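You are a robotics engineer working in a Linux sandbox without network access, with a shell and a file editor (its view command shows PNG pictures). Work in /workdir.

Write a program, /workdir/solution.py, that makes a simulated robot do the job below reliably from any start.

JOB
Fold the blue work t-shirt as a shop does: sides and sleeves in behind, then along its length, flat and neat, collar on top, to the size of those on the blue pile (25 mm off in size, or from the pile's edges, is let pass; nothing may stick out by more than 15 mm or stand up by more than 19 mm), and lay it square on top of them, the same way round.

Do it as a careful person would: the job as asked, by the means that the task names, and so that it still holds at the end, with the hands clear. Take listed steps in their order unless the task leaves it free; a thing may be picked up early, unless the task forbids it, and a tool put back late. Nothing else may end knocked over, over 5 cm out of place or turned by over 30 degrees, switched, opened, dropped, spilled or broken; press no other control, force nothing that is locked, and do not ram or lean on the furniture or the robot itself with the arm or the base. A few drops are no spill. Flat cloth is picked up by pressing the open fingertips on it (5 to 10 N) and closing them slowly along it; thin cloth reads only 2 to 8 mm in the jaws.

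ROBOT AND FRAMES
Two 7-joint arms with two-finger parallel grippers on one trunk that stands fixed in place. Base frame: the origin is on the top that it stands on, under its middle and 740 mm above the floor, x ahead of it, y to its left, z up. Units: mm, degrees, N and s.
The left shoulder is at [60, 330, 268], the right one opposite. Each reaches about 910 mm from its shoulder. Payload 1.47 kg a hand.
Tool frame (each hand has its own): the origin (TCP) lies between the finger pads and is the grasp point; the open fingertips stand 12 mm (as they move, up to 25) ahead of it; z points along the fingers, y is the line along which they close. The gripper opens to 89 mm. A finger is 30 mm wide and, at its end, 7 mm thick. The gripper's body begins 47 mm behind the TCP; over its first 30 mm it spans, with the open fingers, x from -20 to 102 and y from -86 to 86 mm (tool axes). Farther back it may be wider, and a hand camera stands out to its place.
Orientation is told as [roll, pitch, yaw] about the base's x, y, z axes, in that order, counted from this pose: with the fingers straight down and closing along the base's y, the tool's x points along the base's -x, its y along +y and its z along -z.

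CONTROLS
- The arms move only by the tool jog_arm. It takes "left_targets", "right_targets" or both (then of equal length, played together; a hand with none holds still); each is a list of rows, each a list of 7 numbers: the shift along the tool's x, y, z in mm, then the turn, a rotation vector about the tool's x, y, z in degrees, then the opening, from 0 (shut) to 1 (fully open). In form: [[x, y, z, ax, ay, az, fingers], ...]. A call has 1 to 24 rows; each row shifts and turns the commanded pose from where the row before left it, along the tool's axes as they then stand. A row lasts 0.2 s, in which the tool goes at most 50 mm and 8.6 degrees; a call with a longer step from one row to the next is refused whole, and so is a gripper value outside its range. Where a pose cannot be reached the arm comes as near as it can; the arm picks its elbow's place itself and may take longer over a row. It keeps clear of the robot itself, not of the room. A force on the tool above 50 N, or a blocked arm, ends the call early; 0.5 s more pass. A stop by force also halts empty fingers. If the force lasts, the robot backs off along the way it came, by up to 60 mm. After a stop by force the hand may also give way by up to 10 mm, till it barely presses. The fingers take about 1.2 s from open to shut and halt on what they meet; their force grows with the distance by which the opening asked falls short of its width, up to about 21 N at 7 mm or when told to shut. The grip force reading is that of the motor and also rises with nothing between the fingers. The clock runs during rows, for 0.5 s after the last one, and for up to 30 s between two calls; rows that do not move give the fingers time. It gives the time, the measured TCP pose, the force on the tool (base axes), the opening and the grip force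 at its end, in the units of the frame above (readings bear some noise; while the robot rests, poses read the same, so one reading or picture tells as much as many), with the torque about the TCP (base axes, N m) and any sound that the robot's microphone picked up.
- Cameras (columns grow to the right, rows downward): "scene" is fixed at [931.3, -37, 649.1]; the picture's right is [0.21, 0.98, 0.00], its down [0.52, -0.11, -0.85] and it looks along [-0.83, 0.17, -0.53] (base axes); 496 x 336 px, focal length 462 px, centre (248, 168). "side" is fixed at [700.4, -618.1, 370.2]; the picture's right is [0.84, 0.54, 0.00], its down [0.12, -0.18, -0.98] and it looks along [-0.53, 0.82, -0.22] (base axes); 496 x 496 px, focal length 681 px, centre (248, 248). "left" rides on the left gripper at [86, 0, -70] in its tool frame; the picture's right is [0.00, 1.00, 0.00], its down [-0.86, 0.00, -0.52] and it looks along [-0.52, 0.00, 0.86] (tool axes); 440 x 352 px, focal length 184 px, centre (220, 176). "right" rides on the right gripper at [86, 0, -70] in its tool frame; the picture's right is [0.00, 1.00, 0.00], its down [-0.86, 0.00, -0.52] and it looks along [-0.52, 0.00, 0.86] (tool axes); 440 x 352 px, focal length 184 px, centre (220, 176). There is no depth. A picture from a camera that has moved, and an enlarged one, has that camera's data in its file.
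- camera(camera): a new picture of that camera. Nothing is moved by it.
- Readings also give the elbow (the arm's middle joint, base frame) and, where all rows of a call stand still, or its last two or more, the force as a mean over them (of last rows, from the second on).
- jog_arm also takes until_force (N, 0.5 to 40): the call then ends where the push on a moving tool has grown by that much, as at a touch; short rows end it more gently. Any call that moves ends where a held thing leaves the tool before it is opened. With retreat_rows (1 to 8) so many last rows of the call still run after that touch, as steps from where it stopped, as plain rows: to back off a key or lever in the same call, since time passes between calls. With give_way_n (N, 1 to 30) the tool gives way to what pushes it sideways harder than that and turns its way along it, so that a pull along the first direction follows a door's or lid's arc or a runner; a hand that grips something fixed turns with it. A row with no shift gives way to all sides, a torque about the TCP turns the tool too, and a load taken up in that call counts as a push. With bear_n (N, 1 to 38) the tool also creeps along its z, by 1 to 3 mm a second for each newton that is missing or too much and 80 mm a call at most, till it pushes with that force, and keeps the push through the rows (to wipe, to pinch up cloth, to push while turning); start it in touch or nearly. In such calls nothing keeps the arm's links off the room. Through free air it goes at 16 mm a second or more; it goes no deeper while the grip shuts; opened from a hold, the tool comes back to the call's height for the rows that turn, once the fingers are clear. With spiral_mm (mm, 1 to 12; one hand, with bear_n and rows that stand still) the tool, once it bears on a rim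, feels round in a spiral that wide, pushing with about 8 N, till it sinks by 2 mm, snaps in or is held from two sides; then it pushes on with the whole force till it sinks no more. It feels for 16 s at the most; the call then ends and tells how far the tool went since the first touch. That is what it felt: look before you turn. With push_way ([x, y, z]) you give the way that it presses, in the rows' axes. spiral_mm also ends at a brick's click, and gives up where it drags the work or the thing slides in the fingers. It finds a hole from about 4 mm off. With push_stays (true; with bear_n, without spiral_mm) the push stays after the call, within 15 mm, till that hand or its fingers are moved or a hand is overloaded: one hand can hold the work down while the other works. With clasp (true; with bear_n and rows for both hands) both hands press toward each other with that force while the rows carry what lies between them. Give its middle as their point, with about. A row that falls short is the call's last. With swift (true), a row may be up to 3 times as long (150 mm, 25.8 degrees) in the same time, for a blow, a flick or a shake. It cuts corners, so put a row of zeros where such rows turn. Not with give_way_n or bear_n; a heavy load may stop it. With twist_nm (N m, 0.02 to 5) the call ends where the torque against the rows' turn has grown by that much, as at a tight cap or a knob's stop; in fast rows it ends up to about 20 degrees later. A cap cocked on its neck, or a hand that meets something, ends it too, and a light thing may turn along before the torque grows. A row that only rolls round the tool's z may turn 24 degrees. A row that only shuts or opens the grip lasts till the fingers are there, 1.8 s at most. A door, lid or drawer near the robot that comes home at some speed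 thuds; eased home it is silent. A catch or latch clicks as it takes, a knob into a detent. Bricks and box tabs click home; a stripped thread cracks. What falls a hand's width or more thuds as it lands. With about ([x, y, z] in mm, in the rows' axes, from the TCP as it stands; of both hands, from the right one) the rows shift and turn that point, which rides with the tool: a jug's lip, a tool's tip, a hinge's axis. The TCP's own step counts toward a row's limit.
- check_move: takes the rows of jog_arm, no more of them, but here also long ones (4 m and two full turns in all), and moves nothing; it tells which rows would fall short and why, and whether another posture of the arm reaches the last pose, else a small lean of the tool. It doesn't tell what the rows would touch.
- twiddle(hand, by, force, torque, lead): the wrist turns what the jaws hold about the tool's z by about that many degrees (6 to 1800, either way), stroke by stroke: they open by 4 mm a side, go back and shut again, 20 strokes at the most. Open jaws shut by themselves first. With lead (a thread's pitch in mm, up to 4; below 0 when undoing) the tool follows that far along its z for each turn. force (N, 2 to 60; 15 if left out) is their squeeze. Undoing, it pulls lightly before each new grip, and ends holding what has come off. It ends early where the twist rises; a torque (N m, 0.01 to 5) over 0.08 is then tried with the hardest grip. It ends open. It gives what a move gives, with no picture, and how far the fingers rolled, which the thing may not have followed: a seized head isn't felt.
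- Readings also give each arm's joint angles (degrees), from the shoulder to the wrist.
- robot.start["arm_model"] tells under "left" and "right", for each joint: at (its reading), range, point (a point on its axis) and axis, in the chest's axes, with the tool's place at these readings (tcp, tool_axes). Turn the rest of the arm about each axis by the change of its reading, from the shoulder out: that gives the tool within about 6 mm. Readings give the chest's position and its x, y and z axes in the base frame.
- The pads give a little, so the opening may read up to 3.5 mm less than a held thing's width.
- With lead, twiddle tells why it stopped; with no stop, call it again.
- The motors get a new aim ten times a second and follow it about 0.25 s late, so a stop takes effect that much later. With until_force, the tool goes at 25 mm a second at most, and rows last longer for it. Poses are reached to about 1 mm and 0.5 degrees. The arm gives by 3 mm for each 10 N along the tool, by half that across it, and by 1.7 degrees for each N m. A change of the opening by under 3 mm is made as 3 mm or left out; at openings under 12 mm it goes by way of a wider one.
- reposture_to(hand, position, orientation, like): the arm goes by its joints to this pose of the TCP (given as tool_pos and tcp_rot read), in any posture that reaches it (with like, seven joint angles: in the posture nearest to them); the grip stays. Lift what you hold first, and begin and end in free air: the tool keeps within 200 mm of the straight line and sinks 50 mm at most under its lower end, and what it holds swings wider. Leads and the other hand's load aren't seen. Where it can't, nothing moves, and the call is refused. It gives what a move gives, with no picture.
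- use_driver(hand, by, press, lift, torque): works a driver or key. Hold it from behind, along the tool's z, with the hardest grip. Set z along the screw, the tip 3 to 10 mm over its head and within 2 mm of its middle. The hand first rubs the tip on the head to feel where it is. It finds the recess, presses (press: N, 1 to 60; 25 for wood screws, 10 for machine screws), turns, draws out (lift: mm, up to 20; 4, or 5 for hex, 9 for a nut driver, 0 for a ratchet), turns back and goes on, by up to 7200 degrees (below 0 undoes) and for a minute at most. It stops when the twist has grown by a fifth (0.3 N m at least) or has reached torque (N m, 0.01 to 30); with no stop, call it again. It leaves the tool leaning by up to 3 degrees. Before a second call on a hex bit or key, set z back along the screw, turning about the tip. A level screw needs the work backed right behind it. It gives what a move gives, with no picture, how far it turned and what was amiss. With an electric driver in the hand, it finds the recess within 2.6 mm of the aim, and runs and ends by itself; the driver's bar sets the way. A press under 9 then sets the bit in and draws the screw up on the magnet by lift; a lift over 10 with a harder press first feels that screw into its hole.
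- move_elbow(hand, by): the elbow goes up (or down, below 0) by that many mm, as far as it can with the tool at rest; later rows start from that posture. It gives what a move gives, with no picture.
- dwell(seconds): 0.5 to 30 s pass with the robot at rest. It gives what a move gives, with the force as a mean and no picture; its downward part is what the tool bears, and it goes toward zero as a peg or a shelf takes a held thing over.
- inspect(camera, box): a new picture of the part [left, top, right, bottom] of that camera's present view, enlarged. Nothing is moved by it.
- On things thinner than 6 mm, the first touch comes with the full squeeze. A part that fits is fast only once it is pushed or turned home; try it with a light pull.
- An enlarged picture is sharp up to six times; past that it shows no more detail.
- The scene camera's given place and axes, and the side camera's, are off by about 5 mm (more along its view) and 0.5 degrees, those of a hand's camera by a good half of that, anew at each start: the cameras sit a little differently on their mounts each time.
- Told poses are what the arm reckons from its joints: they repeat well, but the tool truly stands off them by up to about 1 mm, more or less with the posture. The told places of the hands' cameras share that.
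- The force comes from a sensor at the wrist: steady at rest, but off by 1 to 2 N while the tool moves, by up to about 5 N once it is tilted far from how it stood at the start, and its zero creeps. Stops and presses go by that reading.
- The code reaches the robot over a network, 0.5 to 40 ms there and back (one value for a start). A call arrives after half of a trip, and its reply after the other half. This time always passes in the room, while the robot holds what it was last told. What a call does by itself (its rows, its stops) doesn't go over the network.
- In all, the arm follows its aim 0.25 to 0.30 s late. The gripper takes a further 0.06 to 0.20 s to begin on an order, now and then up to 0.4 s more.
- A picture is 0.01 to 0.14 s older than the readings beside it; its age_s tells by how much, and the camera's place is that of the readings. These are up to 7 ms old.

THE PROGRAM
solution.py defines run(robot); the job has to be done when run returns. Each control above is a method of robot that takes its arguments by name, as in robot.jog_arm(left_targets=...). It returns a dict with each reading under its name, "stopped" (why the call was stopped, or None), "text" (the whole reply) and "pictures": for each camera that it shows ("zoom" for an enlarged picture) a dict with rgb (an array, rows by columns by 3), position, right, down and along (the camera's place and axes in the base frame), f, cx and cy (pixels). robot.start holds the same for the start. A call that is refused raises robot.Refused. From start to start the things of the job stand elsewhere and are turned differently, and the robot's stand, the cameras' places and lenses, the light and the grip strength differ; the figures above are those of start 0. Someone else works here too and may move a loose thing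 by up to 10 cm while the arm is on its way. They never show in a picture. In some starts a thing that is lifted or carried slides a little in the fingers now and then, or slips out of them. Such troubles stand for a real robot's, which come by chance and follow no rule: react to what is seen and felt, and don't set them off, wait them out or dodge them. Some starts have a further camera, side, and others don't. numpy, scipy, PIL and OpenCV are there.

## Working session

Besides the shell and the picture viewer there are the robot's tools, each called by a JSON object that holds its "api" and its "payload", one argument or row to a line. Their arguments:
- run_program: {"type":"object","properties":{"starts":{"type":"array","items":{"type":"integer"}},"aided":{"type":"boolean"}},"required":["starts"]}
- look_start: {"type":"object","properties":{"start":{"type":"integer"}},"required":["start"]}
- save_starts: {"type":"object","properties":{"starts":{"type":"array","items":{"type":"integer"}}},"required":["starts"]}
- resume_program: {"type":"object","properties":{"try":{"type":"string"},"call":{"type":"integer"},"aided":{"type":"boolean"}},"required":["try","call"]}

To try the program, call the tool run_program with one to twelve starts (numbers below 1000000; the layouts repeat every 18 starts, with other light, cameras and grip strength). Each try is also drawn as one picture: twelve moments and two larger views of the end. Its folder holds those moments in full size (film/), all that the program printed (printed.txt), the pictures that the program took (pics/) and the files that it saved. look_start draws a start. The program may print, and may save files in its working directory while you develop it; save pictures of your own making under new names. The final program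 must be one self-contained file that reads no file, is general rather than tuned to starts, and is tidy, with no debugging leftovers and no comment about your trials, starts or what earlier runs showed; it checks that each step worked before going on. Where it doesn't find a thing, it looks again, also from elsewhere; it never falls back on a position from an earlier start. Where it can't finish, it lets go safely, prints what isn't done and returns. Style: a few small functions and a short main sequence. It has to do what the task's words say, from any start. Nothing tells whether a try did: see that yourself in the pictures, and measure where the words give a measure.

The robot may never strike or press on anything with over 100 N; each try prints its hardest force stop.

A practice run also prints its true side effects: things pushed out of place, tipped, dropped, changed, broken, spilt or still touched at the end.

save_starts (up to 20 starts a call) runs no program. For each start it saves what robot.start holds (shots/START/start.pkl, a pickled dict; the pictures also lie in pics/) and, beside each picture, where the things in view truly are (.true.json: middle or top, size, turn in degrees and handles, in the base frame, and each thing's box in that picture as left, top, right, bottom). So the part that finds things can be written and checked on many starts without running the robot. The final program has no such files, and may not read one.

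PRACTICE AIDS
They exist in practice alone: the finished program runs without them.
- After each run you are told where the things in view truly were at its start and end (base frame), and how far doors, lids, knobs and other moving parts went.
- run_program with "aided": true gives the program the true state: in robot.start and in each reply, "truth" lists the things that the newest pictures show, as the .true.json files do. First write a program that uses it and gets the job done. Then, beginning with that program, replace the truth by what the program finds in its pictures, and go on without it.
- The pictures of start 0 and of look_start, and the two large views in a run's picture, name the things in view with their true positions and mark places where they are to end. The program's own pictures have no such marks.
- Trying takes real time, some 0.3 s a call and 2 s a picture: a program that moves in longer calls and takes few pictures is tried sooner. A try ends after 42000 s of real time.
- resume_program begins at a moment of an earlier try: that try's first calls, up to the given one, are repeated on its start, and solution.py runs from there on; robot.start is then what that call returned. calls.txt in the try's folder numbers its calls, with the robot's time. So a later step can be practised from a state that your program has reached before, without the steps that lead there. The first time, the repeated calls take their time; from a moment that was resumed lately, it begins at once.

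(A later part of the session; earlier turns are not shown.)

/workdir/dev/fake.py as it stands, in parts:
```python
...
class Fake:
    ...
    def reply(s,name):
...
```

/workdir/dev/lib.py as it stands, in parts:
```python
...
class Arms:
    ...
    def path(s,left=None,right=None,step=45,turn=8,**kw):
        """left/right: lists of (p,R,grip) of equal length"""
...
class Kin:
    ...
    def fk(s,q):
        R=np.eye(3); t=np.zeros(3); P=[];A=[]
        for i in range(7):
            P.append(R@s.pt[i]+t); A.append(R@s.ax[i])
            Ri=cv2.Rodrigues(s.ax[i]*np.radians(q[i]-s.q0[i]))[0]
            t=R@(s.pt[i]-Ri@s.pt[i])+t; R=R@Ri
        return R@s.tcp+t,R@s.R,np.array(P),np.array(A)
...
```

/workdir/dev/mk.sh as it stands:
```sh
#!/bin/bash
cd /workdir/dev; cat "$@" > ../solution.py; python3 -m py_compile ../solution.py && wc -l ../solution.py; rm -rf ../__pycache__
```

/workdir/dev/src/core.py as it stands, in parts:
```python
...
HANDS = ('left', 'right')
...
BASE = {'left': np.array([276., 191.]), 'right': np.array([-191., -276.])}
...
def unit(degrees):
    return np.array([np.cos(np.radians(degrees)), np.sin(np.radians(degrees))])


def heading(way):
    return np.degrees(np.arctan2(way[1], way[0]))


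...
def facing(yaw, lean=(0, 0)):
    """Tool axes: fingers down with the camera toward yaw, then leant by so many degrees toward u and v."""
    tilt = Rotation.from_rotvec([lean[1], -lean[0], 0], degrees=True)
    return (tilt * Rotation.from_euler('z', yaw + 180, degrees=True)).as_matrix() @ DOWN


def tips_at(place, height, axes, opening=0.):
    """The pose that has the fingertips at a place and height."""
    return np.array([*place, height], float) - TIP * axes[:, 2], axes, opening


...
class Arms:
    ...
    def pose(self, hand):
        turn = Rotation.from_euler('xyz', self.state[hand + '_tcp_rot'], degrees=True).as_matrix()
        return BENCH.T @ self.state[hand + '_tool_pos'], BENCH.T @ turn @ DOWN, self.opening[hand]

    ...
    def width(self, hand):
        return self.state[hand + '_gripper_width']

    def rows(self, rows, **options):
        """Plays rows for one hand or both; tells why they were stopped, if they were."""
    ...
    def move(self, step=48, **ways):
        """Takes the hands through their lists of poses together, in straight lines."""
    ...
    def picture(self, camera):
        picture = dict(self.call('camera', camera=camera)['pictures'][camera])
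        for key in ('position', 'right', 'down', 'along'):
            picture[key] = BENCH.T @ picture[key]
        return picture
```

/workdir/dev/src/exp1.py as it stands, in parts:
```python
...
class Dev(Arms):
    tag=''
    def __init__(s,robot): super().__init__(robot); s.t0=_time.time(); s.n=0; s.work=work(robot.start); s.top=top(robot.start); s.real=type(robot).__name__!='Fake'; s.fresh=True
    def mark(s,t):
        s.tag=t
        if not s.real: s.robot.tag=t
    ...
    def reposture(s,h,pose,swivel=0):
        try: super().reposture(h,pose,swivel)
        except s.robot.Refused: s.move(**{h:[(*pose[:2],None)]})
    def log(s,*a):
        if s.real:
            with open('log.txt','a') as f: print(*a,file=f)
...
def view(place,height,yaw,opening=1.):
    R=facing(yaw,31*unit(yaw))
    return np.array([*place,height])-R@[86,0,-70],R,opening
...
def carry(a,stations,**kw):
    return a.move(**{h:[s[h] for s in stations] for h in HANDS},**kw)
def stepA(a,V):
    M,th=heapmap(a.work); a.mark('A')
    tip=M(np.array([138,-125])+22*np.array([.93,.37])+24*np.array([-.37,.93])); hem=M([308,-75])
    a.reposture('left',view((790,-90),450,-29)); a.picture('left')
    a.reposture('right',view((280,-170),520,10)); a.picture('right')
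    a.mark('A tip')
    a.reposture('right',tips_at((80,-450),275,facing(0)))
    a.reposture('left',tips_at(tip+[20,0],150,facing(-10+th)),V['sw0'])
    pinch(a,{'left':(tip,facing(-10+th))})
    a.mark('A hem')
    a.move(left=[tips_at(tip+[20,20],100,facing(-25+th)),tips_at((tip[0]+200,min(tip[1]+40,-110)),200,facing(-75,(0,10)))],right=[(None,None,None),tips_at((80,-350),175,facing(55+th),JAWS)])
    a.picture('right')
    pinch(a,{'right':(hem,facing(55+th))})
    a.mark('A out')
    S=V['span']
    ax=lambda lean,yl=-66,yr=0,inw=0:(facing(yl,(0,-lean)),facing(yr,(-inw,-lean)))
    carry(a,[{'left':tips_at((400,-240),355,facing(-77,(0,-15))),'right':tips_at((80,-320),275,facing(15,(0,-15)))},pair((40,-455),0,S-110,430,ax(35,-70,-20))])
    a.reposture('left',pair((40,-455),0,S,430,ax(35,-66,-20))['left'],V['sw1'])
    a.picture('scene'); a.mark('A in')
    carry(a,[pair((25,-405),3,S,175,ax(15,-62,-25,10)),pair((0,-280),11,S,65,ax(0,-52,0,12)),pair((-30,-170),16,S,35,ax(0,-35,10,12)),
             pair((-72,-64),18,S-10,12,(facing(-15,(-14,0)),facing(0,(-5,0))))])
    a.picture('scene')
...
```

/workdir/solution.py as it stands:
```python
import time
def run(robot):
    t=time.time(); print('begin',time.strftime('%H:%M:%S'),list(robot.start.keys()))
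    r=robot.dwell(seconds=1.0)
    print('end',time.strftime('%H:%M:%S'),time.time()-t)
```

View /workdir/dev/o.png

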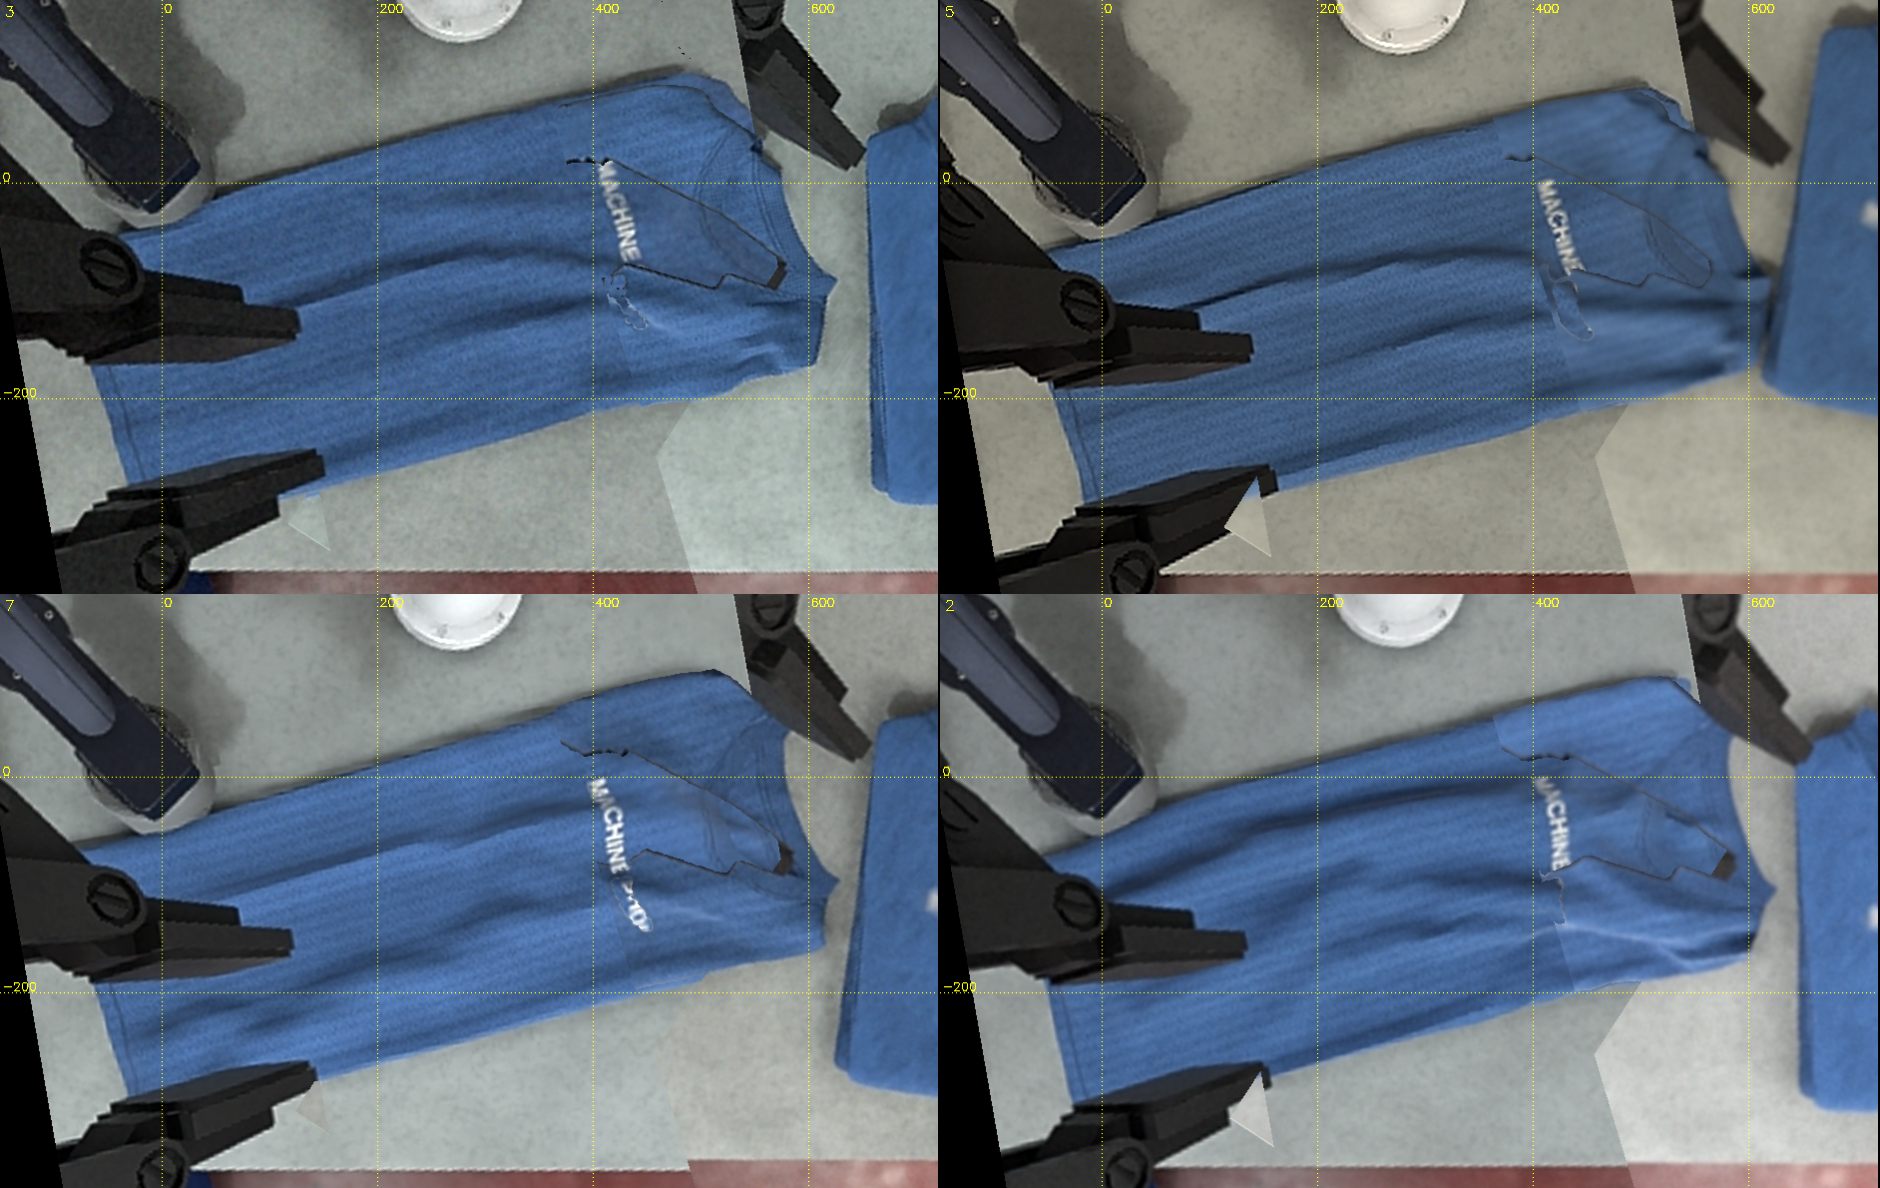

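```bash
cd /workdir/dev; ls ../runs/011_start7/pics | tail -30 | grep png | tr '\n' ' '; sed -n 58,68p ../runs/011_start7/calls.txt
python3 - <<'E'
s=open('src/exp1.py').read()
i=s.index('def stepA')
head=s[:i].replace("s.real=type(robot).__name__!='Fake'; s.fresh=True","s.real=type(robot).__name__!='Fake'; s.opening={h:(0. if s.width(h)<11 else min(1,s.width(h)/88.9)) for h in HANDS}")
open('src/dev.py','w').write(head)
E
cat > src/expD.py <<'E'
def reach(point,height):
    d=point-BASE['right']; lim=np.interp(height,[50,150,250,410],[898,912,920,914])
    return point-max(0,np.linalg.norm(d)-lim)*unit(heading(d))
def pinch2(a,spots,jaws,force,above=90,n=4):
    a.move(**{h:[tips_at(p,above,R,jaws),tips_at(p,7,R,jaws)] for h,(p,R) in spots.items()})
    a.rows({h:[[0,0,0,0,0,0,g] for g in np.linspace(jaws,0,n+1)] for h in spots},bear_n=force)
def stepD(a,V):
    way=15.5; e,n=unit(way),unit(way+90); pc,rot=np.array([785.,-112]),-6
    pl=216*e+(-309.5+V['il'])*n; pr=216*e+(-45-V['ir'])*n; S=np.linalg.norm(pl-pr); y0=way-90
    a.mark('D pinch')
    Rl=facing(y0,V['ll']*unit(y0)); Rr=facing(y0,V['lr']*unit(y0))
    a.reposture('right',tips_at(pr+[-20,0],110,Rr))
    a.reposture('left',tips_at(pl+[100,0],110,Rl))
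    pinch2(a,{'left':(pl,Rl),'right':(pr,Rr)},V['jaws'],V['force'],n=V['n'])
    a.picture('left'); a.picture('right'); a.mark('D lift')
    def st(r,way,z,tl,tr,S=S+V['dten'],tow=None):
        r=np.array(r,float); l=r+S*unit(way)
        return {'left':tips_at(l,z,facing(way,tl*unit(way))),'right':tips_at(r,z,facing(way,tr*unit(way if tow is None else tow)))}
    carry(a,[st(pr,y0,120,V['ll'],V['lr'])])
    a.picture('scene'); a.picture('side')
    carry(a,[st(pr+[10,-30],y0+5,410,V['ll'],V['lr'])])
    a.picture('scene'); a.picture('side')
    if V['stop']: return
V=dict(il=45,ir=45,ll=0,lr=0,jaws=.6,force=8,n=5,dten=6,stop=True)
def run(robot):
    a=Dev(robot); a.log(V); stepD(a,V)
E
./mk.sh src/core.py src/dev.py src/expD.py; sed -n 1,200p fake.py; cat t1.py
```

```text
074_right.png 075_scene.png 082_left.png 083_right.png 085_scene.png 086_side.png 088_scene.png 089_side.png 090_right.png 092_scene.png 093_left.png 094_right.png 099_left.png 100_side.png 101_scene.png 58 89.2 s jog_arm
59 91.0 s jog_arm
60 93.3 s reposture_to
61 95.0 s reposture_to
62 95.0 s camera
63 95.0 s camera
64 95.0 s camera
65 97.0 s reposture_to
66 98.7 s reposture_to
67 100.8 s jog_arm
68 108.2 s jog_arm
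245 ../solution.py
"""kinematic stand-in for the robot"""
import sys; sys.path.insert(0,'/workdir/dev')
from lib import Kin,ori,rpy,Rot,np,pickle,UV
B=Rot.from_euler('z',45,degrees=True).as_matrix()
def segd(a,b,c,d):
    t=np.linspace(0,1,9)[:,None]; P=a+(b-a)*t; e=d-c
    s=np.clip(((P-c)@e)/max(e@e,1e-9),0,1)[:,None]
    return np.linalg.norm(P-(c+e*s),axis=1).min()
def caps(k,q,g):
    p,R,P,A=k.fk(q); w=28+30*g
    off=P[4]-A[4]*((P[4]-P[3])@A[4])
    base=P[0]*[1,1,0]
    return {'col':(base,P[0],63),'sho':(P[1],P[1]-75*A[1],55),'up':(P[1]+.45*(P[2]-P[1]),P[2],52),'up2':(P[1]-85*A[1],P[1]+.5*(P[2]-P[1])-60*A[1],40),'elb':(P[3],P[3]+75*A[3],48),'f2':(P[4]+60*A[5],P[4]+60*A[5]+110*A[4],35),
      'fore':(off,P[4],48),'wri':(P[4]-25*A[5],P[4]+25*A[5],45),'w2':(P[4],P[6],42),'hand':(P[6],p-80*R[:,2],45),
      'body':(p-55*R[:,2]-w*R[:,1],p-55*R[:,2]+w*R[:,1],25),'cam':(p-75*R[:,2],p-75*R[:,2]+88*R[:,0],24),'fing':(p-30*R[:,2],p+12*R[:,2],16)}
POLE=B@[-14,28,0]
class Fake:
    class Refused(Exception): pass
    def __init__(s,n,verbose=True):
        s.start=pickle.load(open(f'/workdir/shots/{n}/start.pkl','rb')); s.n=n
        s.k={h:Kin(s.start,h) for h in ('left','right')}
        s.q={h:np.array(s.start[h+'_joint angles']) for h in s.k}; s.g={h:1. for h in s.k}
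        s.cmd={h:s.k[h].fk(s.q[h])[:2] for h in s.k}; s.t=0; s.verbose=verbose; s.calls=0; s.tag=''; s.worst={}; s.hist=[]
        import json,glob
        T={}
        for f in glob.glob(f'/workdir/shots/{n}/pics/*.true.json'):
            for t in json.load(open(f))['things']: T[(t['name'],tuple(t['centre']))]=t
        s.start['truth']=list(T.values()); s.reset()
    def reset(s): s.m={'wall':(1e9,''),'back':(1e9,''),'arms':(1e9,''),'self':(1e9,''),'pole':(1e9,''),'lim':(1e9,''),'short':(0,'')}
    def low(s,k,v,t):
        if v<s.m[k][0]: s.m[k]=(v,t)
    def check(s):
        C={h:caps(s.k[h],s.q[h],s.g[h]) for h in s.k}
        s.hist.append((s.tag,{h:s.q[h].copy() for h in s.k},dict(s.g)))
        for n,(a,b,r) in C['left'].items(): s.low('wall',425-max(UV(a)[1],UV(b)[1])-r,n)
        for n,(a,b,r) in C['right'].items(): s.low('back',450+min(UV(a)[0],UV(b)[0])-r,n)
        for n,(a,b,r) in C['left'].items():
            for n2,(c,d,r2) in C['right'].items():
                if np.linalg.norm(a+b-c-d)<900: s.low('arms',segd(a,b,c,d)-r-r2,f'L{n}-R{n2}')
        for h in C:
            for n in ('wri','w2','hand','body','cam','fing'):
                for n2 in ('col','sho','up'):
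                    a,b,r=C[h][n]; c,d,r2=C[h][n2]; s.low('self',segd(a,b,c,d)-r-r2,f'{h[0]} {n}-{n2}')
            for n,(a,b,r) in C[h].items():
                s.low('pole',min(segd(a,b,POLE,POLE+[0,0,50])-55,segd(a,b,POLE,POLE+[0,0,900])-20)-r,f'{h[0]} {n}')
            d=np.minimum(s.q[h]-s.k[h].lim[:,0],s.k[h].lim[:,1]-s.q[h]); s.low('lim',d.min(),f'{h[0]} J{d.argmin()+1}')
    def reply(s,name):
        s.calls+=1; r={'stopped':None,'time':round(s.t,1),'text':'','pictures':{},'truth':s.start['truth']}
        for h in s.k:
            p,R,P,A=s.k[h].fk(s.q[h])
            r.update({h+'_tool_pos':p,h+'_tcp_rot':rpy(R),h+'_gripper_width':max(3.2,s.g[h]*88.9),h+'_wrist_force':[0,0,0],h+'_joint angles':s.q[h].round(1).tolist(),h+'_elbow':P[3],h+'_grasp_force':0})
        if name:
            bad={k:v for k,v in s.m.items() if v[0]<{'wall':30,'back':0,'arms':35,'self':12,'pole':8,'lim':5,'short':-3}[k]}
            for k,v in s.m.items():
                if v[0]<s.worst.get(k,(1e9,))[0]: s.worst[k]=(round(v[0]),v[1],s.tag)
            if s.verbose>1 or (s.verbose and bad):
                print(f'{s.calls:3d} {s.t:5.1f} {s.tag:10s}',*[f"{h[0]}{np.round(B.T@r[h+'_tool_pos']).astype(int).tolist()} q{np.round(s.q[h]).astype(int).tolist()}" for h in s.k],*[f'!{k} {v[0]:.0f} {v[1]}' for k,v in bad.items()])
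        s.reset(); return r
    def jog_arm(s,left_targets=None,right_targets=None,**kw):
        T={h:t for h,t in (('left',left_targets),('right',right_targets)) if t}
        n=len(next(iter(T.values()))); assert 1<=n<=24 and all(len(t)==n for t in T.values())
        f=3 if kw.get('swift') else 1
        for i in range(n):
            for h,t in T.items():
                r=np.array(t[i]); assert np.linalg.norm(r[:3])<=50*f and np.linalg.norm(r[3:6])<=8.6*f and 0<=r[6]<=1,r
                for _ in range(2):
                    p,R=s.cmd[h]; s.cmd[h]=(p+R@r[:3]/2,R)
                    R2=R@Rot.from_rotvec(r[3:6]*(_+1)/2,degrees=True).as_matrix()
                    s.q[h],ok=s.k[h].ik(s.cmd[h][0],R2,s.q[h],25,0)
                s.cmd[h]=(s.cmd[h][0],R2); s.g[h]=r[6]
                s.low('short',-np.linalg.norm(s.k[h].fk(s.q[h])[0]-s.cmd[h][0]),h)
            s.check()
        s.t+=.2*n+.5+(2.3 if 'bear_n' in kw else 0)
        for h in T: s.cmd[h]=s.k[h].fk(s.q[h])[:2]
        return s.reply('jog')
    def reposture_to(s,hand,position,orientation,like):
        s.q[hand],ok=s.k[hand].ik(np.array(position),ori(*orientation),like,200); assert ok
        s.cmd[hand]=s.k[hand].fk(s.q[hand])[:2]; s.t+=2.2; s.check(); return s.reply('rep')
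    def move_elbow(s,hand,by):
        k=s.k[hand]; p,R=s.cmd[hand]; q=s.q[hand]; z0=k.fk(q)[2][3][2]; q0=q.copy()
        for it in range(150):
            pc,Rc,P,A=k.fk(q); J=np.vstack([np.cross(A,pc-P).T/250,A.T]); n=np.linalg.svd(J)[2][-1]
            g=sum(n[i]*np.cross(A[i],P[3]-P[i])[2] for i in range(3))*np.sign(by)
            q2,ok=k.ik(p,R,q+np.sign(g)*n*3,20,0)
            z=k.fk(q2)[2][3][2]
            if not ok or (z-P[3][2])*np.sign(by)<0.6 or abs(z-z0)>abs(by): break
            q=q2; s.q[hand]=q
            if it%4==0: s.check()
        s.check(); s.t+=1+np.abs(q-q0).max()/60; return s.reply('elbow')
    def dwell(s,seconds): s.t+=seconds; return s.reply('')
    def camera(s,camera):
        r=s.reply('')
        if camera in s.k:
            p,R=s.k[camera].fk(s.q[camera])[:2]
            pic={'position':p+R@[86,0,-70],'right':R@[0,1,0],'down':R@[-.857,0,-.516],'along':R@[-.516,0,.857],'f':184,'cx':220,'cy':176,'rgb':np.zeros((352,440,3),np.uint8)}
        else: pic=s.start['pictures'][camera]
        r['pictures']={camera:pic}; return r
import sys; sys.path.insert(0,'/workdir/dev')
from fake import Fake
G={}; exec(open('/workdir/solution.py').read(),G)
for n in map(int,sys.argv[2:]):
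    f=Fake(n,int(sys.argv[1])); print('start',n)
    try: G['run'](f)
    except Exception as e:
        import traceback; traceback.print_exc()
    print(round(f.t),f.worst)
```

```bash
cd /workdir/dev; cat > t2.py <<'E'
"""t2.py verbosity run call : runs solution.py on the fake from a logged moment"""
import sys,re; sys.path.insert(0,'/workdir/dev')
from fake import Fake,np
G={}; exec(open('/workdir/solution.py').read(),G)
run=sys.argv[2]; f=Fake(int(run.split('start')[1])%18,int(sys.argv[1]))
l=[l for l in open(f'/workdir/runs/{run}/log.txt') if l.startswith(sys.argv[3]+' ')][0]
for h,q,w in zip(('left','right'),re.findall(r'q(\[[^]]*\])',l),re.findall(r'\] w([\d.]+)',l)):
    f.q[h]=np.array(eval(q),float); f.cmd[h]=f.k[h].fk(f.q[h])[:2]; f.g[h]=float(w)/88.9
f.start={**f.start,**{k:v for k,v in f.reply('').items() if k!='pictures'}}
G['run'](f); print(round(f.t),f.worst)
E
python3 t2.py 2 011_start7 61
```

```text
  2   2.2 D pinch    l[614, -44, 325] q[-10, -36, 0, 145, -1, 40, 2] r[212, -29, 135] q[76, 7, 0, 124, 0, 48, 106] !arms 31 Lsho-Rf2
  3   4.4 D pinch    l[379, -197, 135] q[30, -5, 0, 139, 0, 46, 1] r[212, -29, 135] q[76, 7, 0, 124, 0, 48, 106]
  4   5.9 D pinch    l[279, -197, 32] q[37, 8, 8, 146, -2, 26, 17] r[232, -29, 32] q[76, 22, 0, 124, 0, 34, 105] !arms -10 Lwri-Rwri
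  5   9.9 D pinch    l[279, -197, 32] q[37, 8, 8, 146, -2, 26, 17] r[232, -29, 32] q[76, 22, 0, 124, 0, 34, 105] !arms -7 Lwri-Rwri
  8  11.0 D lift     l[280, -203, 145] q[36, -8, 8, 140, 1, 48, 14] r[232, -29, 145] q[76, 9, -1, 120, 0, 51, 105] !arms -7 Lwri-Rwri
 11  12.9 D lift     l[305, -228, 435] q[34, -8, 6, 91, 1, 97, 16] r[242, -59, 435] q[74, 6, -2, 76, 0, 98, 96] !arms -44 Lfore-Rf2
13 {'wall': (50, 'elb', 'D pinch'), 'back': (196, 'col', 'D pinch'), 'arms': (-44, 'Lfore-Rf2', 'D lift'), 'self': (204, 'l wri-col', 'D pinch'), 'pole': (83, 'r f2', 'D pinch'), 'lim': (35, 'l J4', 'D pinch'), 'short': (0, 'right', 'D lift')}
```

```bash
cd /workdir/dev; python3 - <<'E'
s=open('src/expD.py').read()
s=s.replace("a.reposture('right',tips_at(pr+[-20,0],110,Rr))","a.reposture('right',tips_at(pr+[-20,0],110,Rr),V['swr'])").replace("110,Rl))","110,Rl),V['swl'])")
s=s.replace("carry(a,[st(pr+[10,-30],y0+5,410,V['ll'],V['lr'])])","carry(a,[st(pr+[50,-60],-55,260,V['ll'],V['lr']),st((340,-110),-25,410,V['ll'],V['lr']+10,tow=-20)])")
s=s.replace("stop=True)","stop=True,swl=0,swr=0)")
open('src/expD.py','w').write(s)
E
./mk.sh src/core.py src/dev.py src/expD.py
cat > scan.py <<'E'
import sys,re,itertools; sys.path.insert(0,'/workdir/dev')
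from fake import Fake,np
def trial(run,call,**kw):
    G={}; exec(open('/workdir/solution.py').read(),G); G['V'].update(kw)
    f=Fake(int(run.split('start')[1])%18,0)
    l=[l for l in open(f'/workdir/runs/{run}/log.txt') if l.startswith(f'{call} ')][0]
    for h,q,w in zip(('left','right'),re.findall(r'q(\[[^]]*\])',l),re.findall(r'\] w([\d.]+)',l)):
        f.q[h]=np.array(eval(q),float); f.cmd[h]=f.k[h].fk(f.q[h])[:2]; f.g[h]=float(w)/88.9
    f.start={**f.start,**{k:v for k,v in f.reply('').items() if k!='pictures'}}
    G['run'](f); print(kw,{k:f.worst[k] for k in ('arms','wall','pole','short','lim')})
E
python3 -c "
from scan import *
for swl in (0,30,-30):
  for swr in (0,-25,25):
    for ll in (0,-15): trial('011_start7',61,swl=swl,swr=swr,ll=ll)
"
```

```text
245 ../solution.py
{'swl': 0, 'swr': 0, 'll': 0} {'arms': (-10, 'Lfore-Rf2', 'D lift'), 'wall': (50, 'elb', 'D pinch'), 'pole': (83, 'r f2', 'D pinch'), 'short': (0, 'right', 'D lift'), 'lim': (35, 'l J4', 'D pinch')}
{'swl': 0, 'swr': 0, 'll': -15} {'arms': (-2, 'Lfore-Rf2', 'D lift'), 'wall': (50, 'elb', 'D pinch'), 'pole': (83, 'r f2', 'D pinch'), 'short': (0, 'right', 'D lift'), 'lim': (36, 'l J4', 'D pinch')}
{'swl': 0, 'swr': -25, 'll': 0} {'arms': (-13, 'Lfore-Rf2', 'D lift'), 'wall': (50, 'elb', 'D pinch'), 'pole': (69, 'r fore', 'D pinch'), 'short': (0, 'right', 'D lift'), 'lim': (35, 'l J4', 'D pinch')}
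{'swl': 0, 'swr': -25, 'll': -15} {'arms': (-5, 'Lfore-Rf2', 'D lift'), 'wall': (50, 'elb', 'D pinch'), 'pole': (69, 'r fore', 'D pinch'), 'short': (0, 'right', 'D lift'), 'lim': (36, 'l J4', 'D pinch')}
{'swl': 0, 'swr': 25, 'll': 0} {'arms': (-21, 'Lwri-Rwri', 'D pinch'), 'wall': (50, 'elb', 'D pinch'), 'pole': (84, 'r f2', 'D pinch'), 'short': (0, 'right', 'D lift'), 'lim': (35, 'l J4', 'D pinch')}
{'swl': 0, 'swr': 25, 'll': -15} {'arms': (1, 'Lfore-Rf2', 'D lift'), 'wall': (50, 'elb', 'D pinch'), 'pole': (84, 'r f2', 'D pinch'), 'short': (0, 'right', 'D lift'), 'lim': (36, 'l J4', 'D pinch')}
{'swl': 30, 'swr': 0, 'll': 0} {'arms': (-25, 'Lfore-Rf2', 'D lift'), 'wall': (50, 'elb', 'D pinch'), 'pole': (83, 'r f2', 'D pinch'), 'short': (0, 'right', 'D lift'), 'lim': (35, 'l J4', 'D pinch')}
{'swl': 30, 'swr': 0, 'll': -15} {'arms': (10, 'Lfore-Rf2', 'D lift'), 'wall': (50, 'elb', 'D pinch'), 'pole': (83, 'r f2', 'D pinch'), 'short': (0, 'right', 'D lift'), 'lim': (36, 'l J4', 'D pinch')}
{'swl': 30, 'swr': -25, 'll': 0} {'arms': (-27, 'Lfore-Rf2', 'D lift'), 'wall': (50, 'elb', 'D pinch'), 'pole': (69, 'r fore', 'D pinch'), 'short': (0, 'right', 'D lift'), 'lim': (35, 'l J4', 'D pinch')}
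{'swl': 30, 'swr': -25, 'll': -15} {'arms': (7, 'Lfore-Rf2', 'D lift'), 'wall': (50, 'elb', 'D pinch'), 'pole': (69, 'r fore', 'D pinch'), 'short': (0, 'right', 'D lift'), 'lim': (36, 'l J4', 'D pinch')}
{'swl': 30, 'swr': 25, 'll': 0} {'arms': (-23, 'Lfore-Rf2', 'D lift'), 'wall': (50, 'elb', 'D pinch'), 'pole': (84, 'r f2', 'D pinch'), 'short': (0, 'right', 'D lift'), 'lim': (35, 'l J4', 'D pinch')}
{'swl': 30, 'swr': 25, 'll': -15} {'arms': (12, 'Lfore-Rf2', 'D lift'), 'wall': (50, 'elb', 'D pinch'), 'pole': (84, 'r f2', 'D pinch'), 'short': (0, 'right', 'D lift'), 'lim': (36, 'l J4', 'D pinch')}
{'swl': -30, 'swr': 0, 'll': 0} {'arms': (-14, 'Lwri-Rwri', 'D pinch'), 'wall': (50, 'elb', 'D pinch'), 'pole': (83, 'r f2', 'D pinch'), 'short': (0, 'right', 'D lift'), 'lim': (35, 'l J4', 'D pinch')}
{'swl': -30, 'swr': 0, 'll': -15} {'arms': (-15, 'Lfore-Rf2', 'D lift'), 'wall': (50, 'elb', 'D pinch'), 'pole': (83, 'r f2', 'D pinch'), 'short': (0, 'right', 'D lift'), 'lim': (36, 'l J4', 'D pinch')}
{'swl': -30, 'swr': -25, 'll': 0} {'arms': (0, 'Lfore-Rf2', 'D lift'), 'wall': (50, 'elb', 'D pinch'), 'pole': (69, 'r fore', 'D pinch'), 'short': (0, 'right', 'D lift'), 'lim': (35, 'l J4', 'D pinch')}
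{'swl': -30, 'swr': -25, 'll': -15} {'arms': (-18, 'Lfore-Rf2', 'D lift'), 'wall': (50, 'elb', 'D pinch'), 'pole': (69, 'r fore', 'D pinch'), 'short': (0, 'right', 'D lift'), 'lim': (36, 'l J4', 'D pinch')}
{'swl': -30, 'swr': 25, 'll': 0} {'arms': (-28, 'Lwri-Rwri', 'D pinch'), 'wall': (50, 'elb', 'D pinch'), 'pole': (84, 'r f2', 'D pinch'), 'short': (0, 'right', 'D lift'), 'lim': (35, 'l J4', 'D pinch')}
{'swl': -30, 'swr': 25, 'll': -15} {'arms': (-12, 'Lfore-Rf2', 'D lift'), 'wall': (50, 'elb', 'D pinch'), 'pole': (84, 'r f2', 'D pinch'), 'short': (0, 'right', 'D lift'), 'lim': (36, 'l J4', 'D pinch')}
```

```bash
cd /workdir/dev; cat > src/expD.py <<'E'
def reach(point,height):
    d=point-BASE['right']; lim=np.interp(height,[50,150,250,410],[898,912,920,914])
    return point-max(0,np.linalg.norm(d)-lim)*unit(heading(d))
def pinch2(a,spots,jaws,force,above=90,n=4):
    a.move(**{h:[tips_at(p,above,R,jaws),tips_at(p,8,R,jaws)] for h,(p,R) in spots.items()})
    a.rows({h:[[0,0,0,0,0,0,g] for g in np.linspace(jaws,0,n+1)] for h in spots},bear_n=force)
def stepD(a,V):
    way=15.5; e,n=unit(way),unit(way+90); pc,rot=np.array([785.,-112]),-6
    pl=216*e+(-309.5+V['il'])*n; pr=216*e+(-45-V['ir'])*n; S=np.linalg.norm(pl-pr); y0=way-90
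    a.mark('D pinch')
    Rl=facing(y0,V['ll']*unit(y0)); Rr=facing(y0,V['lr']*unit(y0))
    a.reposture('right',tips_at(pr+[-20,0],110,Rr),V['swr'])
    a.reposture('left',tips_at(pl+[100,0],110,Rl),V['swl'])
    pinch2(a,{'left':(pl,Rl),'right':(pr,Rr)},V['jaws'],V['force'],n=V['n'])
    a.picture('left'); a.picture('right'); a.mark('D lift')
    def st(r,way,z,tl,tr,S=S+V['dten']):
        r=np.array(r,float); l=r+S*unit(way)
        return {'left':tips_at(l,z,facing(way,tl)),'right':tips_at(r,z,facing(way,tr))}
    carry(a,[st(pr,y0,100,V['ll']*unit(y0),V['lr']*unit(y0)+20*unit(0))])
    a.picture('scene'); a.picture('side')
    carry(a,[st(pr+[20,-30],y0+5,260,V['ll']*unit(y0),V['lr']*unit(y0)+30*unit(0)),st(pr+[40,-60],y0+12,400,V['ll']*unit(y0),V['lr']*unit(y0)+35*unit(-10))])
    a.picture('scene'); a.picture('side')
    carry(a,[st((340,-110),-15,410,V['ll']*unit(-15),35*unit(-10))])
    a.picture('scene'); a.picture('side')
    if V['stop']: return
V=dict(il=45,ir=45,ll=-10,lr=0,jaws=.6,force=8,n=5,dten=6,stop=True,swl=25,swr=0)
def run(robot):
    a=Dev(robot); a.log(V); stepD(a,V)
E
./mk.sh src/core.py src/dev.py src/expD.py; python3 t2.py 2 011_start7 61
```

```text
247 ../solution.py
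  2   2.2 D pinch    l[614, -44, 325] q[-10, -36, 0, 145, -1, 40, 2] r[212, -29, 135] q[76, 7, 0, 124, 0, 48, 106] !arms 31 Lsho-Rf2
  3   4.4 D pinch    l[380, -201, 135] q[5, 3, 25, 129, -1, 59, 2] r[212, -29, 135] q[76, 7, 0, 124, 0, 48, 106]
  4   5.9 D pinch    l[280, -201, 33] q[14, 15, 29, 136, -7, 41, 19] r[232, -29, 33] q[76, 22, 0, 124, 0, 34, 105] !arms 26 Lwri-Rwri
  5   9.9 D pinch    l[280, -201, 33] q[14, 15, 29, 136, -7, 41, 19] r[232, -29, 33] q[76, 22, 0, 124, 0, 34, 105] !arms 31 Lwri-Rwri
  8  11.0 D lift     l[281, -207, 125] q[11, 2, 32, 131, 1, 56, 13] r[224, -29, 123] q[86, 3, -8, 138, -26, 24, 129]
 11  13.1 D lift     l[357, -253, 425] q[9, 9, 29, 73, -3, 109, 20] r[258, -87, 420] q[86, -19, -7, 116, -30, 59, 106]
 14  14.8 D lift     l[518, -158, 435] q[-7, 1, 14, 81, 6, 107, 38] r[326, -108, 430] q[89, -9, -18, 105, -27, 57, 51]
15 {'wall': (50, 'elb', 'D pinch'), 'back': (136, 'up', 'D lift'), 'arms': (26, 'Lwri-Rwri', 'D pinch'), 'self': (210, 'l wri-col', 'D pinch'), 'pole': (52, 'r f2', 'D lift'), 'lim': (36, 'l J4', 'D pinch'), 'short': (0, 'left', 'D lift')}
```

{"api": "resume_program", "payload": {
  "try": "011_start7",
  "call": 61,
  "aided": true
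}}

```text
start 7: the program ran to its end; ended at 110 s after 15 calls; force stops 0; side effects: crew tee is still touched; picture: runs/014_start7/film.png
truly, at the start (base frame, mm): blue work t-shirt middle [322.0, 77.0, 17.0], its own corners (two of the hem, then the upper outer ends) [[290.0, -124.0, 2.0], [343.0, 52.0, 6.0], [340.0, -30.0, 1.0], [116.0, -112.0, 3.0]], the middle of its top edge [123.0, 103.0, 6.0], 29% lying open; folded blue t-shirt middle [634.0, 476.0, 29.0], turned 39.0 degrees; folded blue t-shirt middle [632.0, 480.0, 9.0], turned 37.0 degrees
truly, at the end (base frame, mm): blue work t-shirt middle [401.0, 212.0, 266.0], its own corners (two of the hem, then the upper outer ends) [[392.0, 201.0, 117.0], [467.0, 244.0, 106.0], [405.0, 212.0, 145.0], [392.0, 185.0, 196.0]], the middle of its top edge [355.0, 250.0, 97.0], 8% lying open
```

```bash
cd /workdir; r=$(ls -d runs/* | tail -1); cat $r/log.txt | cut -c1-250; cd dev; python3 v.py 4 490
```

```text
{'il': 45, 'ir': 45, 'll': -10, 'lr': 0, 'jaws': 0.6, 'force': 8, 'n': 5, 'dten': 6, 'stop': True, 'swl': 25, 'swr': 0}
1 D pinch t95.7 r2 |l [630, -47, 305] F[0.8, -0.4, -0.9] w26.8 q[-10, -36, 0, 145, -1, 40, 2] |r [212, -29, 110] F[-0.0, -0.1, 0.0] w26.0 q[74, 8, 3, 124, -1, 48, 107] 
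2 D pinch t98.0 r3 |l [379, -197, 110] F[-0.5, 0.2, -0.3] w26.8 q[9, 3, 21, 129, -1, 59, 1] |r [212, -29, 110] F[0.1, -0.1, 0.0] w26.0 q[74, 7, 3, 124, -1, 48, 106] 
3 D pinch t99.5 r7 |l [279, -197, 7] F[-0.4, 0.1, 0.1] w53.6 q[14, 15, 29, 136, -8, 41, 19] |r [232, -30, 8] F[-0.1, 0.1, 0.1] w53.2 q[75, 22, 0, 124, 0, 34, 105] 
4 D pinch t104.1 r78 |l [279, -197, 6] F[-0.6, 0.7, 8.3] w8.0 q[14, 15, 29, 136, -8, 40, 20] |r [234, -28, 5] F[-1.1, 0.1, 8.4] w8.0 q[75, 22, 0, 124, 0, 33, 105] 
   pic left [[-50, -141, 2], [0, -266, 2], [443, 11, 10], [454, -116, 1], [567, -38, 2]] top 35.0 open 0.49
   pic right [[-50, -141, 2], [0, -266, 2], [443, 11, 10], [454, -116, 1], [567, -38, 2]] top 35.0 open 0.49
7 D lift t106.1 r113 |l [281, -203, 96] F[-0.7, 0.3, -0.7] w7.6 q[12, 3, 31, 131, 1, 56, 12] |r [231, -30, 94] F[0.3, -0.1, -0.9] w8.0 q[85, 4, -7, 138, -25, 24, 129] 
   pic scene [[-13, -132, 2], [34, -256, 2], [405, 2, 10], [420, -123, 1], [531, -40, 2]] top 121.0 open 0.43
   pic side [[-13, -132, 2], [34, -256, 2], [405, 2, 10], [420, -123, 1], [531, -40, 2]] top 121.0 open 0.43
10 D lift t108.3 r146 |l [356, -248, 400] F[-0.7, 0.4, -0.9] w7.2 q[10, 9, 28, 73, -2, 109, 20] |r [271, -90, 401] F[0.1, -0.7, -1.7] w7.6 q[83, -19, -5, 116, -29, 59, 105] 
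   pic scene [[308, -154, 103], [342, -237, 98], [311, -177, 138], [291, -163, 183], [357, -135, 86]] top 429.0 open 0.08
   pic side [[308, -155, 102], [342, -237, 98], [310, -177, 138], [291, -163, 183], [356, -136, 85]] top 429.0 open 0.08
13 D lift t110.1 r171 |l [515, -156, 410] F[-1.0, 0.7, -0.8] w6.8 q[-6, 0, 12, 81, 6, 106, 38] |r [340, -110, 409] F[1.0, -0.4, -2.1] w7.6 q[87, -9, -16, 106, -27, 56, 51] 
   pic scene [[420, -136, 117], [503, -158, 106], [438, -136, 145], [408, -146, 196], [428, -76, 97]] top 443.0 open 0.08
   pic side [[419, -135, 117], [503, -158, 106], [436, -136, 145], [408, -146, 196], [428, -74, 97]] top 443.0 open 0.08
```

View /workdir/dev/o.png

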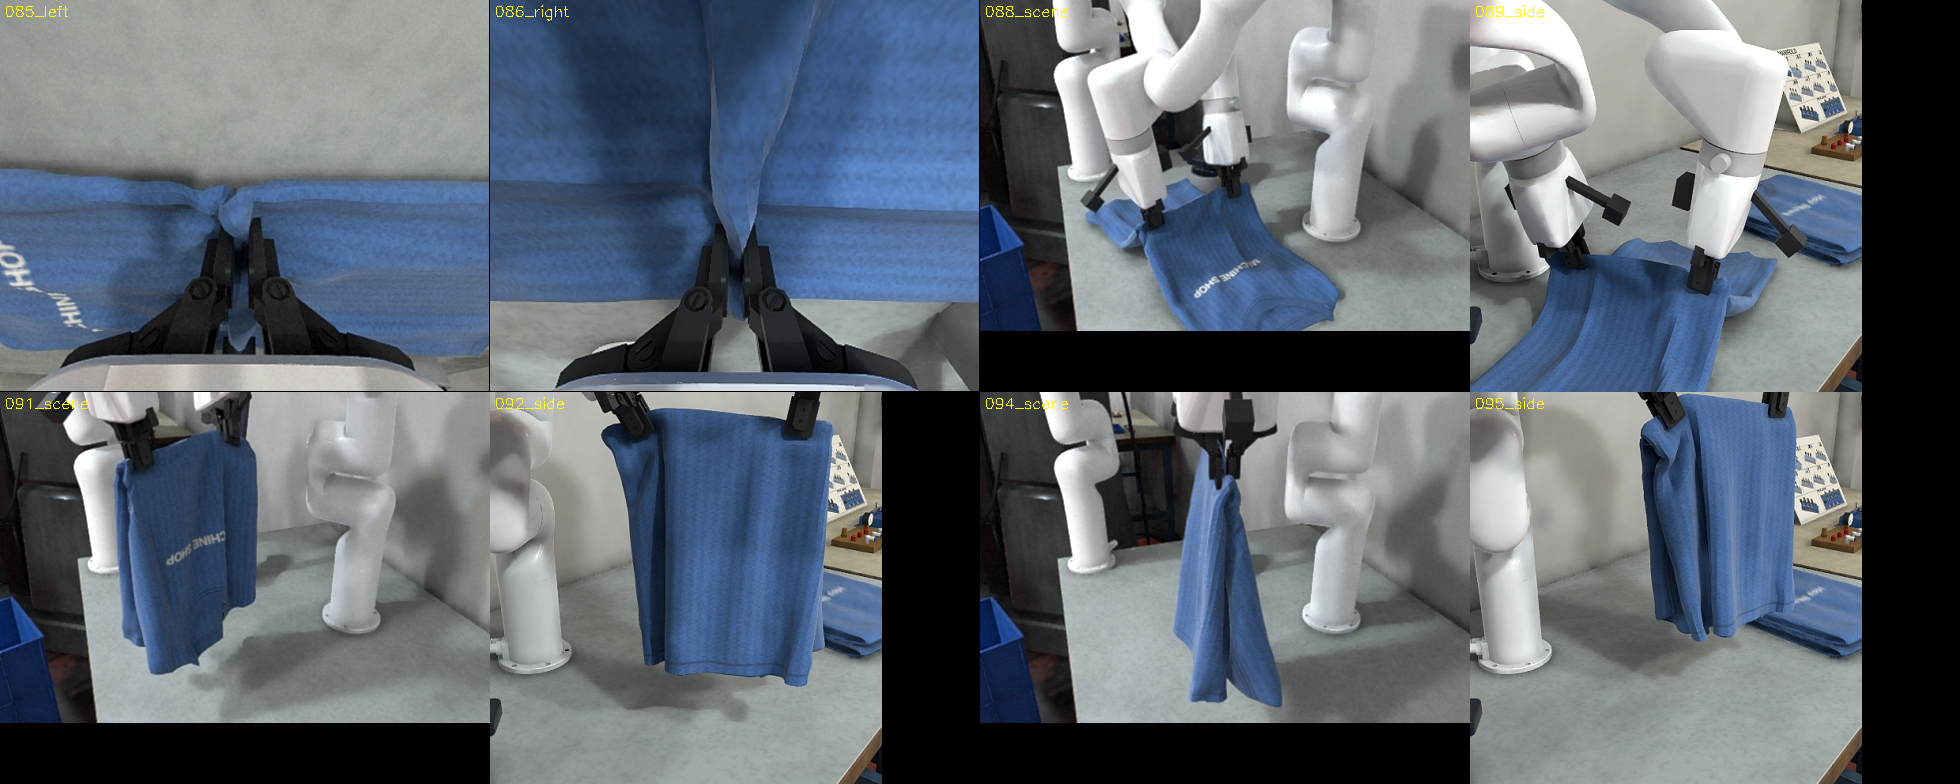

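```bash
cd /workdir/dev; cat > src/expD.py <<'E'
def pinch2(a,spots,jaws,force,above=90,n=4):
    a.move(**{h:[tips_at(p,above,R,jaws),tips_at(p,8,R,jaws)] for h,(p,R) in spots.items()})
    a.rows({h:[[0,0,0,0,0,0,g] for g in np.linspace(jaws,0,n+1)] for h in spots},bear_n=force)
def hold(right,height,way,span,leans,tilt=0,roll=0,kink=0):
    R=Rotation.from_euler('ZYX',[way,-tilt,roll],degrees=True).as_matrix()
    r=np.array([*right,height]); l=r+span*R[:,0]
    K=Rotation.from_euler('z',kink,degrees=True).as_matrix()
    return {'left':tips_at(l[:2],l[2],R@facing(0,(leans[0],0))),'right':tips_at(r[:2],r[2],K@R@facing(0,(leans[1],0)))}
def stepD(a,V):
    way=15.5; e,n=unit(way),unit(way+90); pc,rot=np.array([785.,-112]),-6
    pl=216*e+(-309.5+V['il'])*n; pr=216*e+(-45-V['ir'])*n; S=np.linalg.norm(pl-pr); y0=way-90
    a.mark('D pinch')
    Rl=facing(y0,V['ll']*unit(y0)); Rr=facing(y0,V['lr']*unit(y0))
    a.reposture('right',tips_at(pr+[-20,0],110,Rr),V['swr'])
    a.reposture('left',tips_at(pl+[100,0],110,Rl),V['swl'])
    pinch2(a,{'left':(pl,Rl),'right':(pr,Rr)},V['jaws'],V['force'],n=V['n'])
    a.mark('D drag'); S+=V['dten']
    r=pr+V['drag']; y1=V['y1']; LL,LR=V['leans']
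    carry(a,[hold(r,9,y1,S,(V['ll'],V['lr']))])
    a.mark('D regrip'); a.picture('scene')
    a.move(right=[(None,None,.26)])
    a.move(right=[(*hold(r+V['inr']*unit(y1),6+15*np.sin(np.radians(LR)),y1,S,(LL,LR))['right'][:2],None)])
    a.picture('right')
    a.move(right=[(None,None,0)])
    a.move(left=[(None,None,.26)])
    a.move(left=[(*hold(r+V['inl']*unit(y1),6+15*np.sin(np.radians(LL)),y1,S,(LL,LR))['left'][:2],None)])
    a.move(left=[(None,None,0)])
    S+=V['inl']-V['inr']+V['dten2']; r=r+V['inr']*unit(y1)
    a.picture('scene'); a.picture('side'); a.mark('D lift')
    L=(LL,LR)
    carry(a,[hold(r+[20,0],130,y1+8,S,L),hold(r+[70,0],270,y1+28,S,L),hold((400,-130),400,-10,S,L)])
    a.picture('scene'); a.picture('side'); a.mark('D over')
    x,y=unit(rot),unit(rot+90); fin=pc-(135-V['ir']-V['inr']+V['bias'])*x-(174-26)*y
    def peel(d,phi,alpha=90,extra=0,kink=0,roll=0,back=0):
        m=unit(rot+90+phi); c,s=np.cos(np.radians(alpha)),np.sin(np.radians(alpha))
        line=x+np.sin(np.radians(phi))*(1-c)*m; tilt=np.degrees(np.arcsin(np.sin(np.radians(phi))*s))
        return hold(fin+d*(1-c)*m-back*y,56+d*s,heading(line),S,(LL,LR+extra),tilt,roll,kink)
    P=V['phi']
    top=peel(330,P,90,V['extra'],V['kink'])
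    carry(a,[hold((520,-20),405,0,S,L),top])
    a.picture('scene'); a.picture('side'); a.mark('D drape')
    carry(a,[peel(250,P*.9,85,V['extra']*.5,V['kink']*.7),peel(160,P*.7,80),peel(70,P*.4,75),peel(0,0,roll=V['roll'])],step=V['dstep'])
    a.picture('scene'); a.picture('side'); a.mark('D off')
    a.move(**{h:[(None,None,.3)] for h in HANDS})
    a.move(**{h:[(a.pose(h)[0]+[*(-25*y),12],None,None),(a.pose(h)[0]+[*(-35*y-20*x),90],None,None)] for h in HANDS})
    a.move(left=[view(pc+[0,-20],430,-30)],right=[tips_at((400,-330),200,facing(0,(40,0)),.5)]); a.picture('left'); a.picture('side'); a.picture('scene')
V=dict(il=38,ir=38,ll=-10,lr=0,jaws=.6,force=8,n=5,dten=4,dten2=5,swl=25,swr=0,drag=[25,-120],y1=-68,leans=(25,55),inr=4,inl=4,phi=7,extra=10,kink=8,bias=8,roll=0,dstep=48)
def run(robot):
    a=Dev(robot); a.log(V); stepD(a,V)
E
./mk.sh src/core.py src/dev.py src/expD.py; python3 t2.py 2 011_start7 61
```

```text
268 ../solution.py
  2   2.2 D pinch    l[614, -44, 325] q[-10, -36, 0, 145, -1, 40, 2] r[210, -22, 135] q[77, 8, 0, 124, 0, 48, 107] !arms 27 Lsho-Rf2
  3   4.4 D pinch    l[382, -208, 135] q[5, 4, 25, 127, -2, 59, 2] r[210, -22, 135] q[77, 8, 0, 124, 0, 48, 107] !arms 33 Lsho-Rf2
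  4   5.9 D pinch    l[282, -208, 33] q[14, 16, 29, 135, -8, 42, 19] r[230, -22, 33] q[76, 22, 0, 124, 0, 34, 105] !arms 31 Lsho-Rf2
  5   9.9 D pinch    l[282, -208, 33] q[14, 16, 29, 135, -8, 42, 19] r[230, -22, 33] q[76, 22, 0, 124, 0, 34, 105]
  6  11.0 D drag     l[329, -325, 34] q[17, 34, 23, 106, -13, 53, 24] r[255, -142, 34] q[64, 18, -2, 130, 1, 32, 84]
  8  11.7 D regrip   l[329, -325, 34] q[17, 34, 23, 106, -13, 53, 24] r[255, -142, 34] q[64, 18, -2, 130, 1, 32, 84]
  9  13.6 D regrip   l[329, -325, 34] q[17, 34, 23, 106, -13, 53, 24] r[249, -127, 33] q[103, 35, -20, 117, -47, 61, 143]
 11  14.3 D regrip   l[329, -325, 34] q[17, 34, 23, 106, -13, 53, 24] r[249, -127, 33] q[103, 35, -20, 117, -47, 61, 143]
 12  15.0 D regrip   l[329, -325, 34] q[17, 34, 23, 106, -13, 53, 24] r[249, -127, 33] q[103, 35, -20, 117, -47, 61, 143]
 13  16.5 D regrip   l[325, -315, 35] q[46, 21, -12, 135, -57, 1, 69] r[249, -127, 33] q[103, 35, -20, 117, -47, 61, 143]
 14  17.2 D regrip   l[325, -315, 35] q[46, 21, -12, 135, -57, 1, 69] r[249, -127, 33] q[103, 35, -20, 117, -47, 61, 143]
 17  20.1 D lift     l[584, -162, 423] q[17, -15, -4, 108, -20, 71, 52] r[380, -126, 414] q[101, -9, -34, 115, -59, 35, 69] !arms 32 Lwri-Rcam
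 20  22.2 D over     l[846, 85, 431] q[3, -3, -33, 99, -12, 53, 19] r[629, 70, 390] q[73, 72, -25, 15, -4, 25, 30] !arms 33 Lwri-Rcam !short -14 right
 23  25.1 D drape    l[855, -268, 78] q[8, 51, -17, 76, -3, 34, 41] r[674, -245, 66] q[50, 103, 34, -2, -52, 26, 22] !arms 20 Lwri-Rcam !lim 1 r J4 !short -31 right
 26  25.8 D off      l[855, -268, 78] q[8, 51, -17, 76, -3, 34, 41] r[674, -245, 66] q[50, 103, 34, -2, -52, 26, 22] !arms 27 Lwri-Rcam !lim 1 r J4
 27  26.9 D off      l[831, -300, 168] q[12, 46, -18, 70, -4, 46, 42] r[682, -277, 155] q[49, 94, 54, -2, -66, 37, 14] !arms 16 Lw2-Rcam !lim 1 r J4 !short -31 right
 28  28.8 D off      l[752, -113, 326] q[7, -5, -19, 118, -5, 36, 7] r[506, -347, 268] q[41, 68, 95, -2, -91, 103, -6] !arms 22 Lhand-Rcam !lim 1 r J4 !short -133 right
29 {'wall': (50, 'elb', 'D pinch'), 'back': (181, 'up', 'D lift'), 'arms': (16, 'Lw2-Rcam', 'D off'), 'self': (210, 'l wri-col', 'D pinch'), 'pole': (8, 'r fore', 'D regrip'), 'lim': (1, 'r J4', 'D off'), 'short': (-133, 'right', 'D off')}
```

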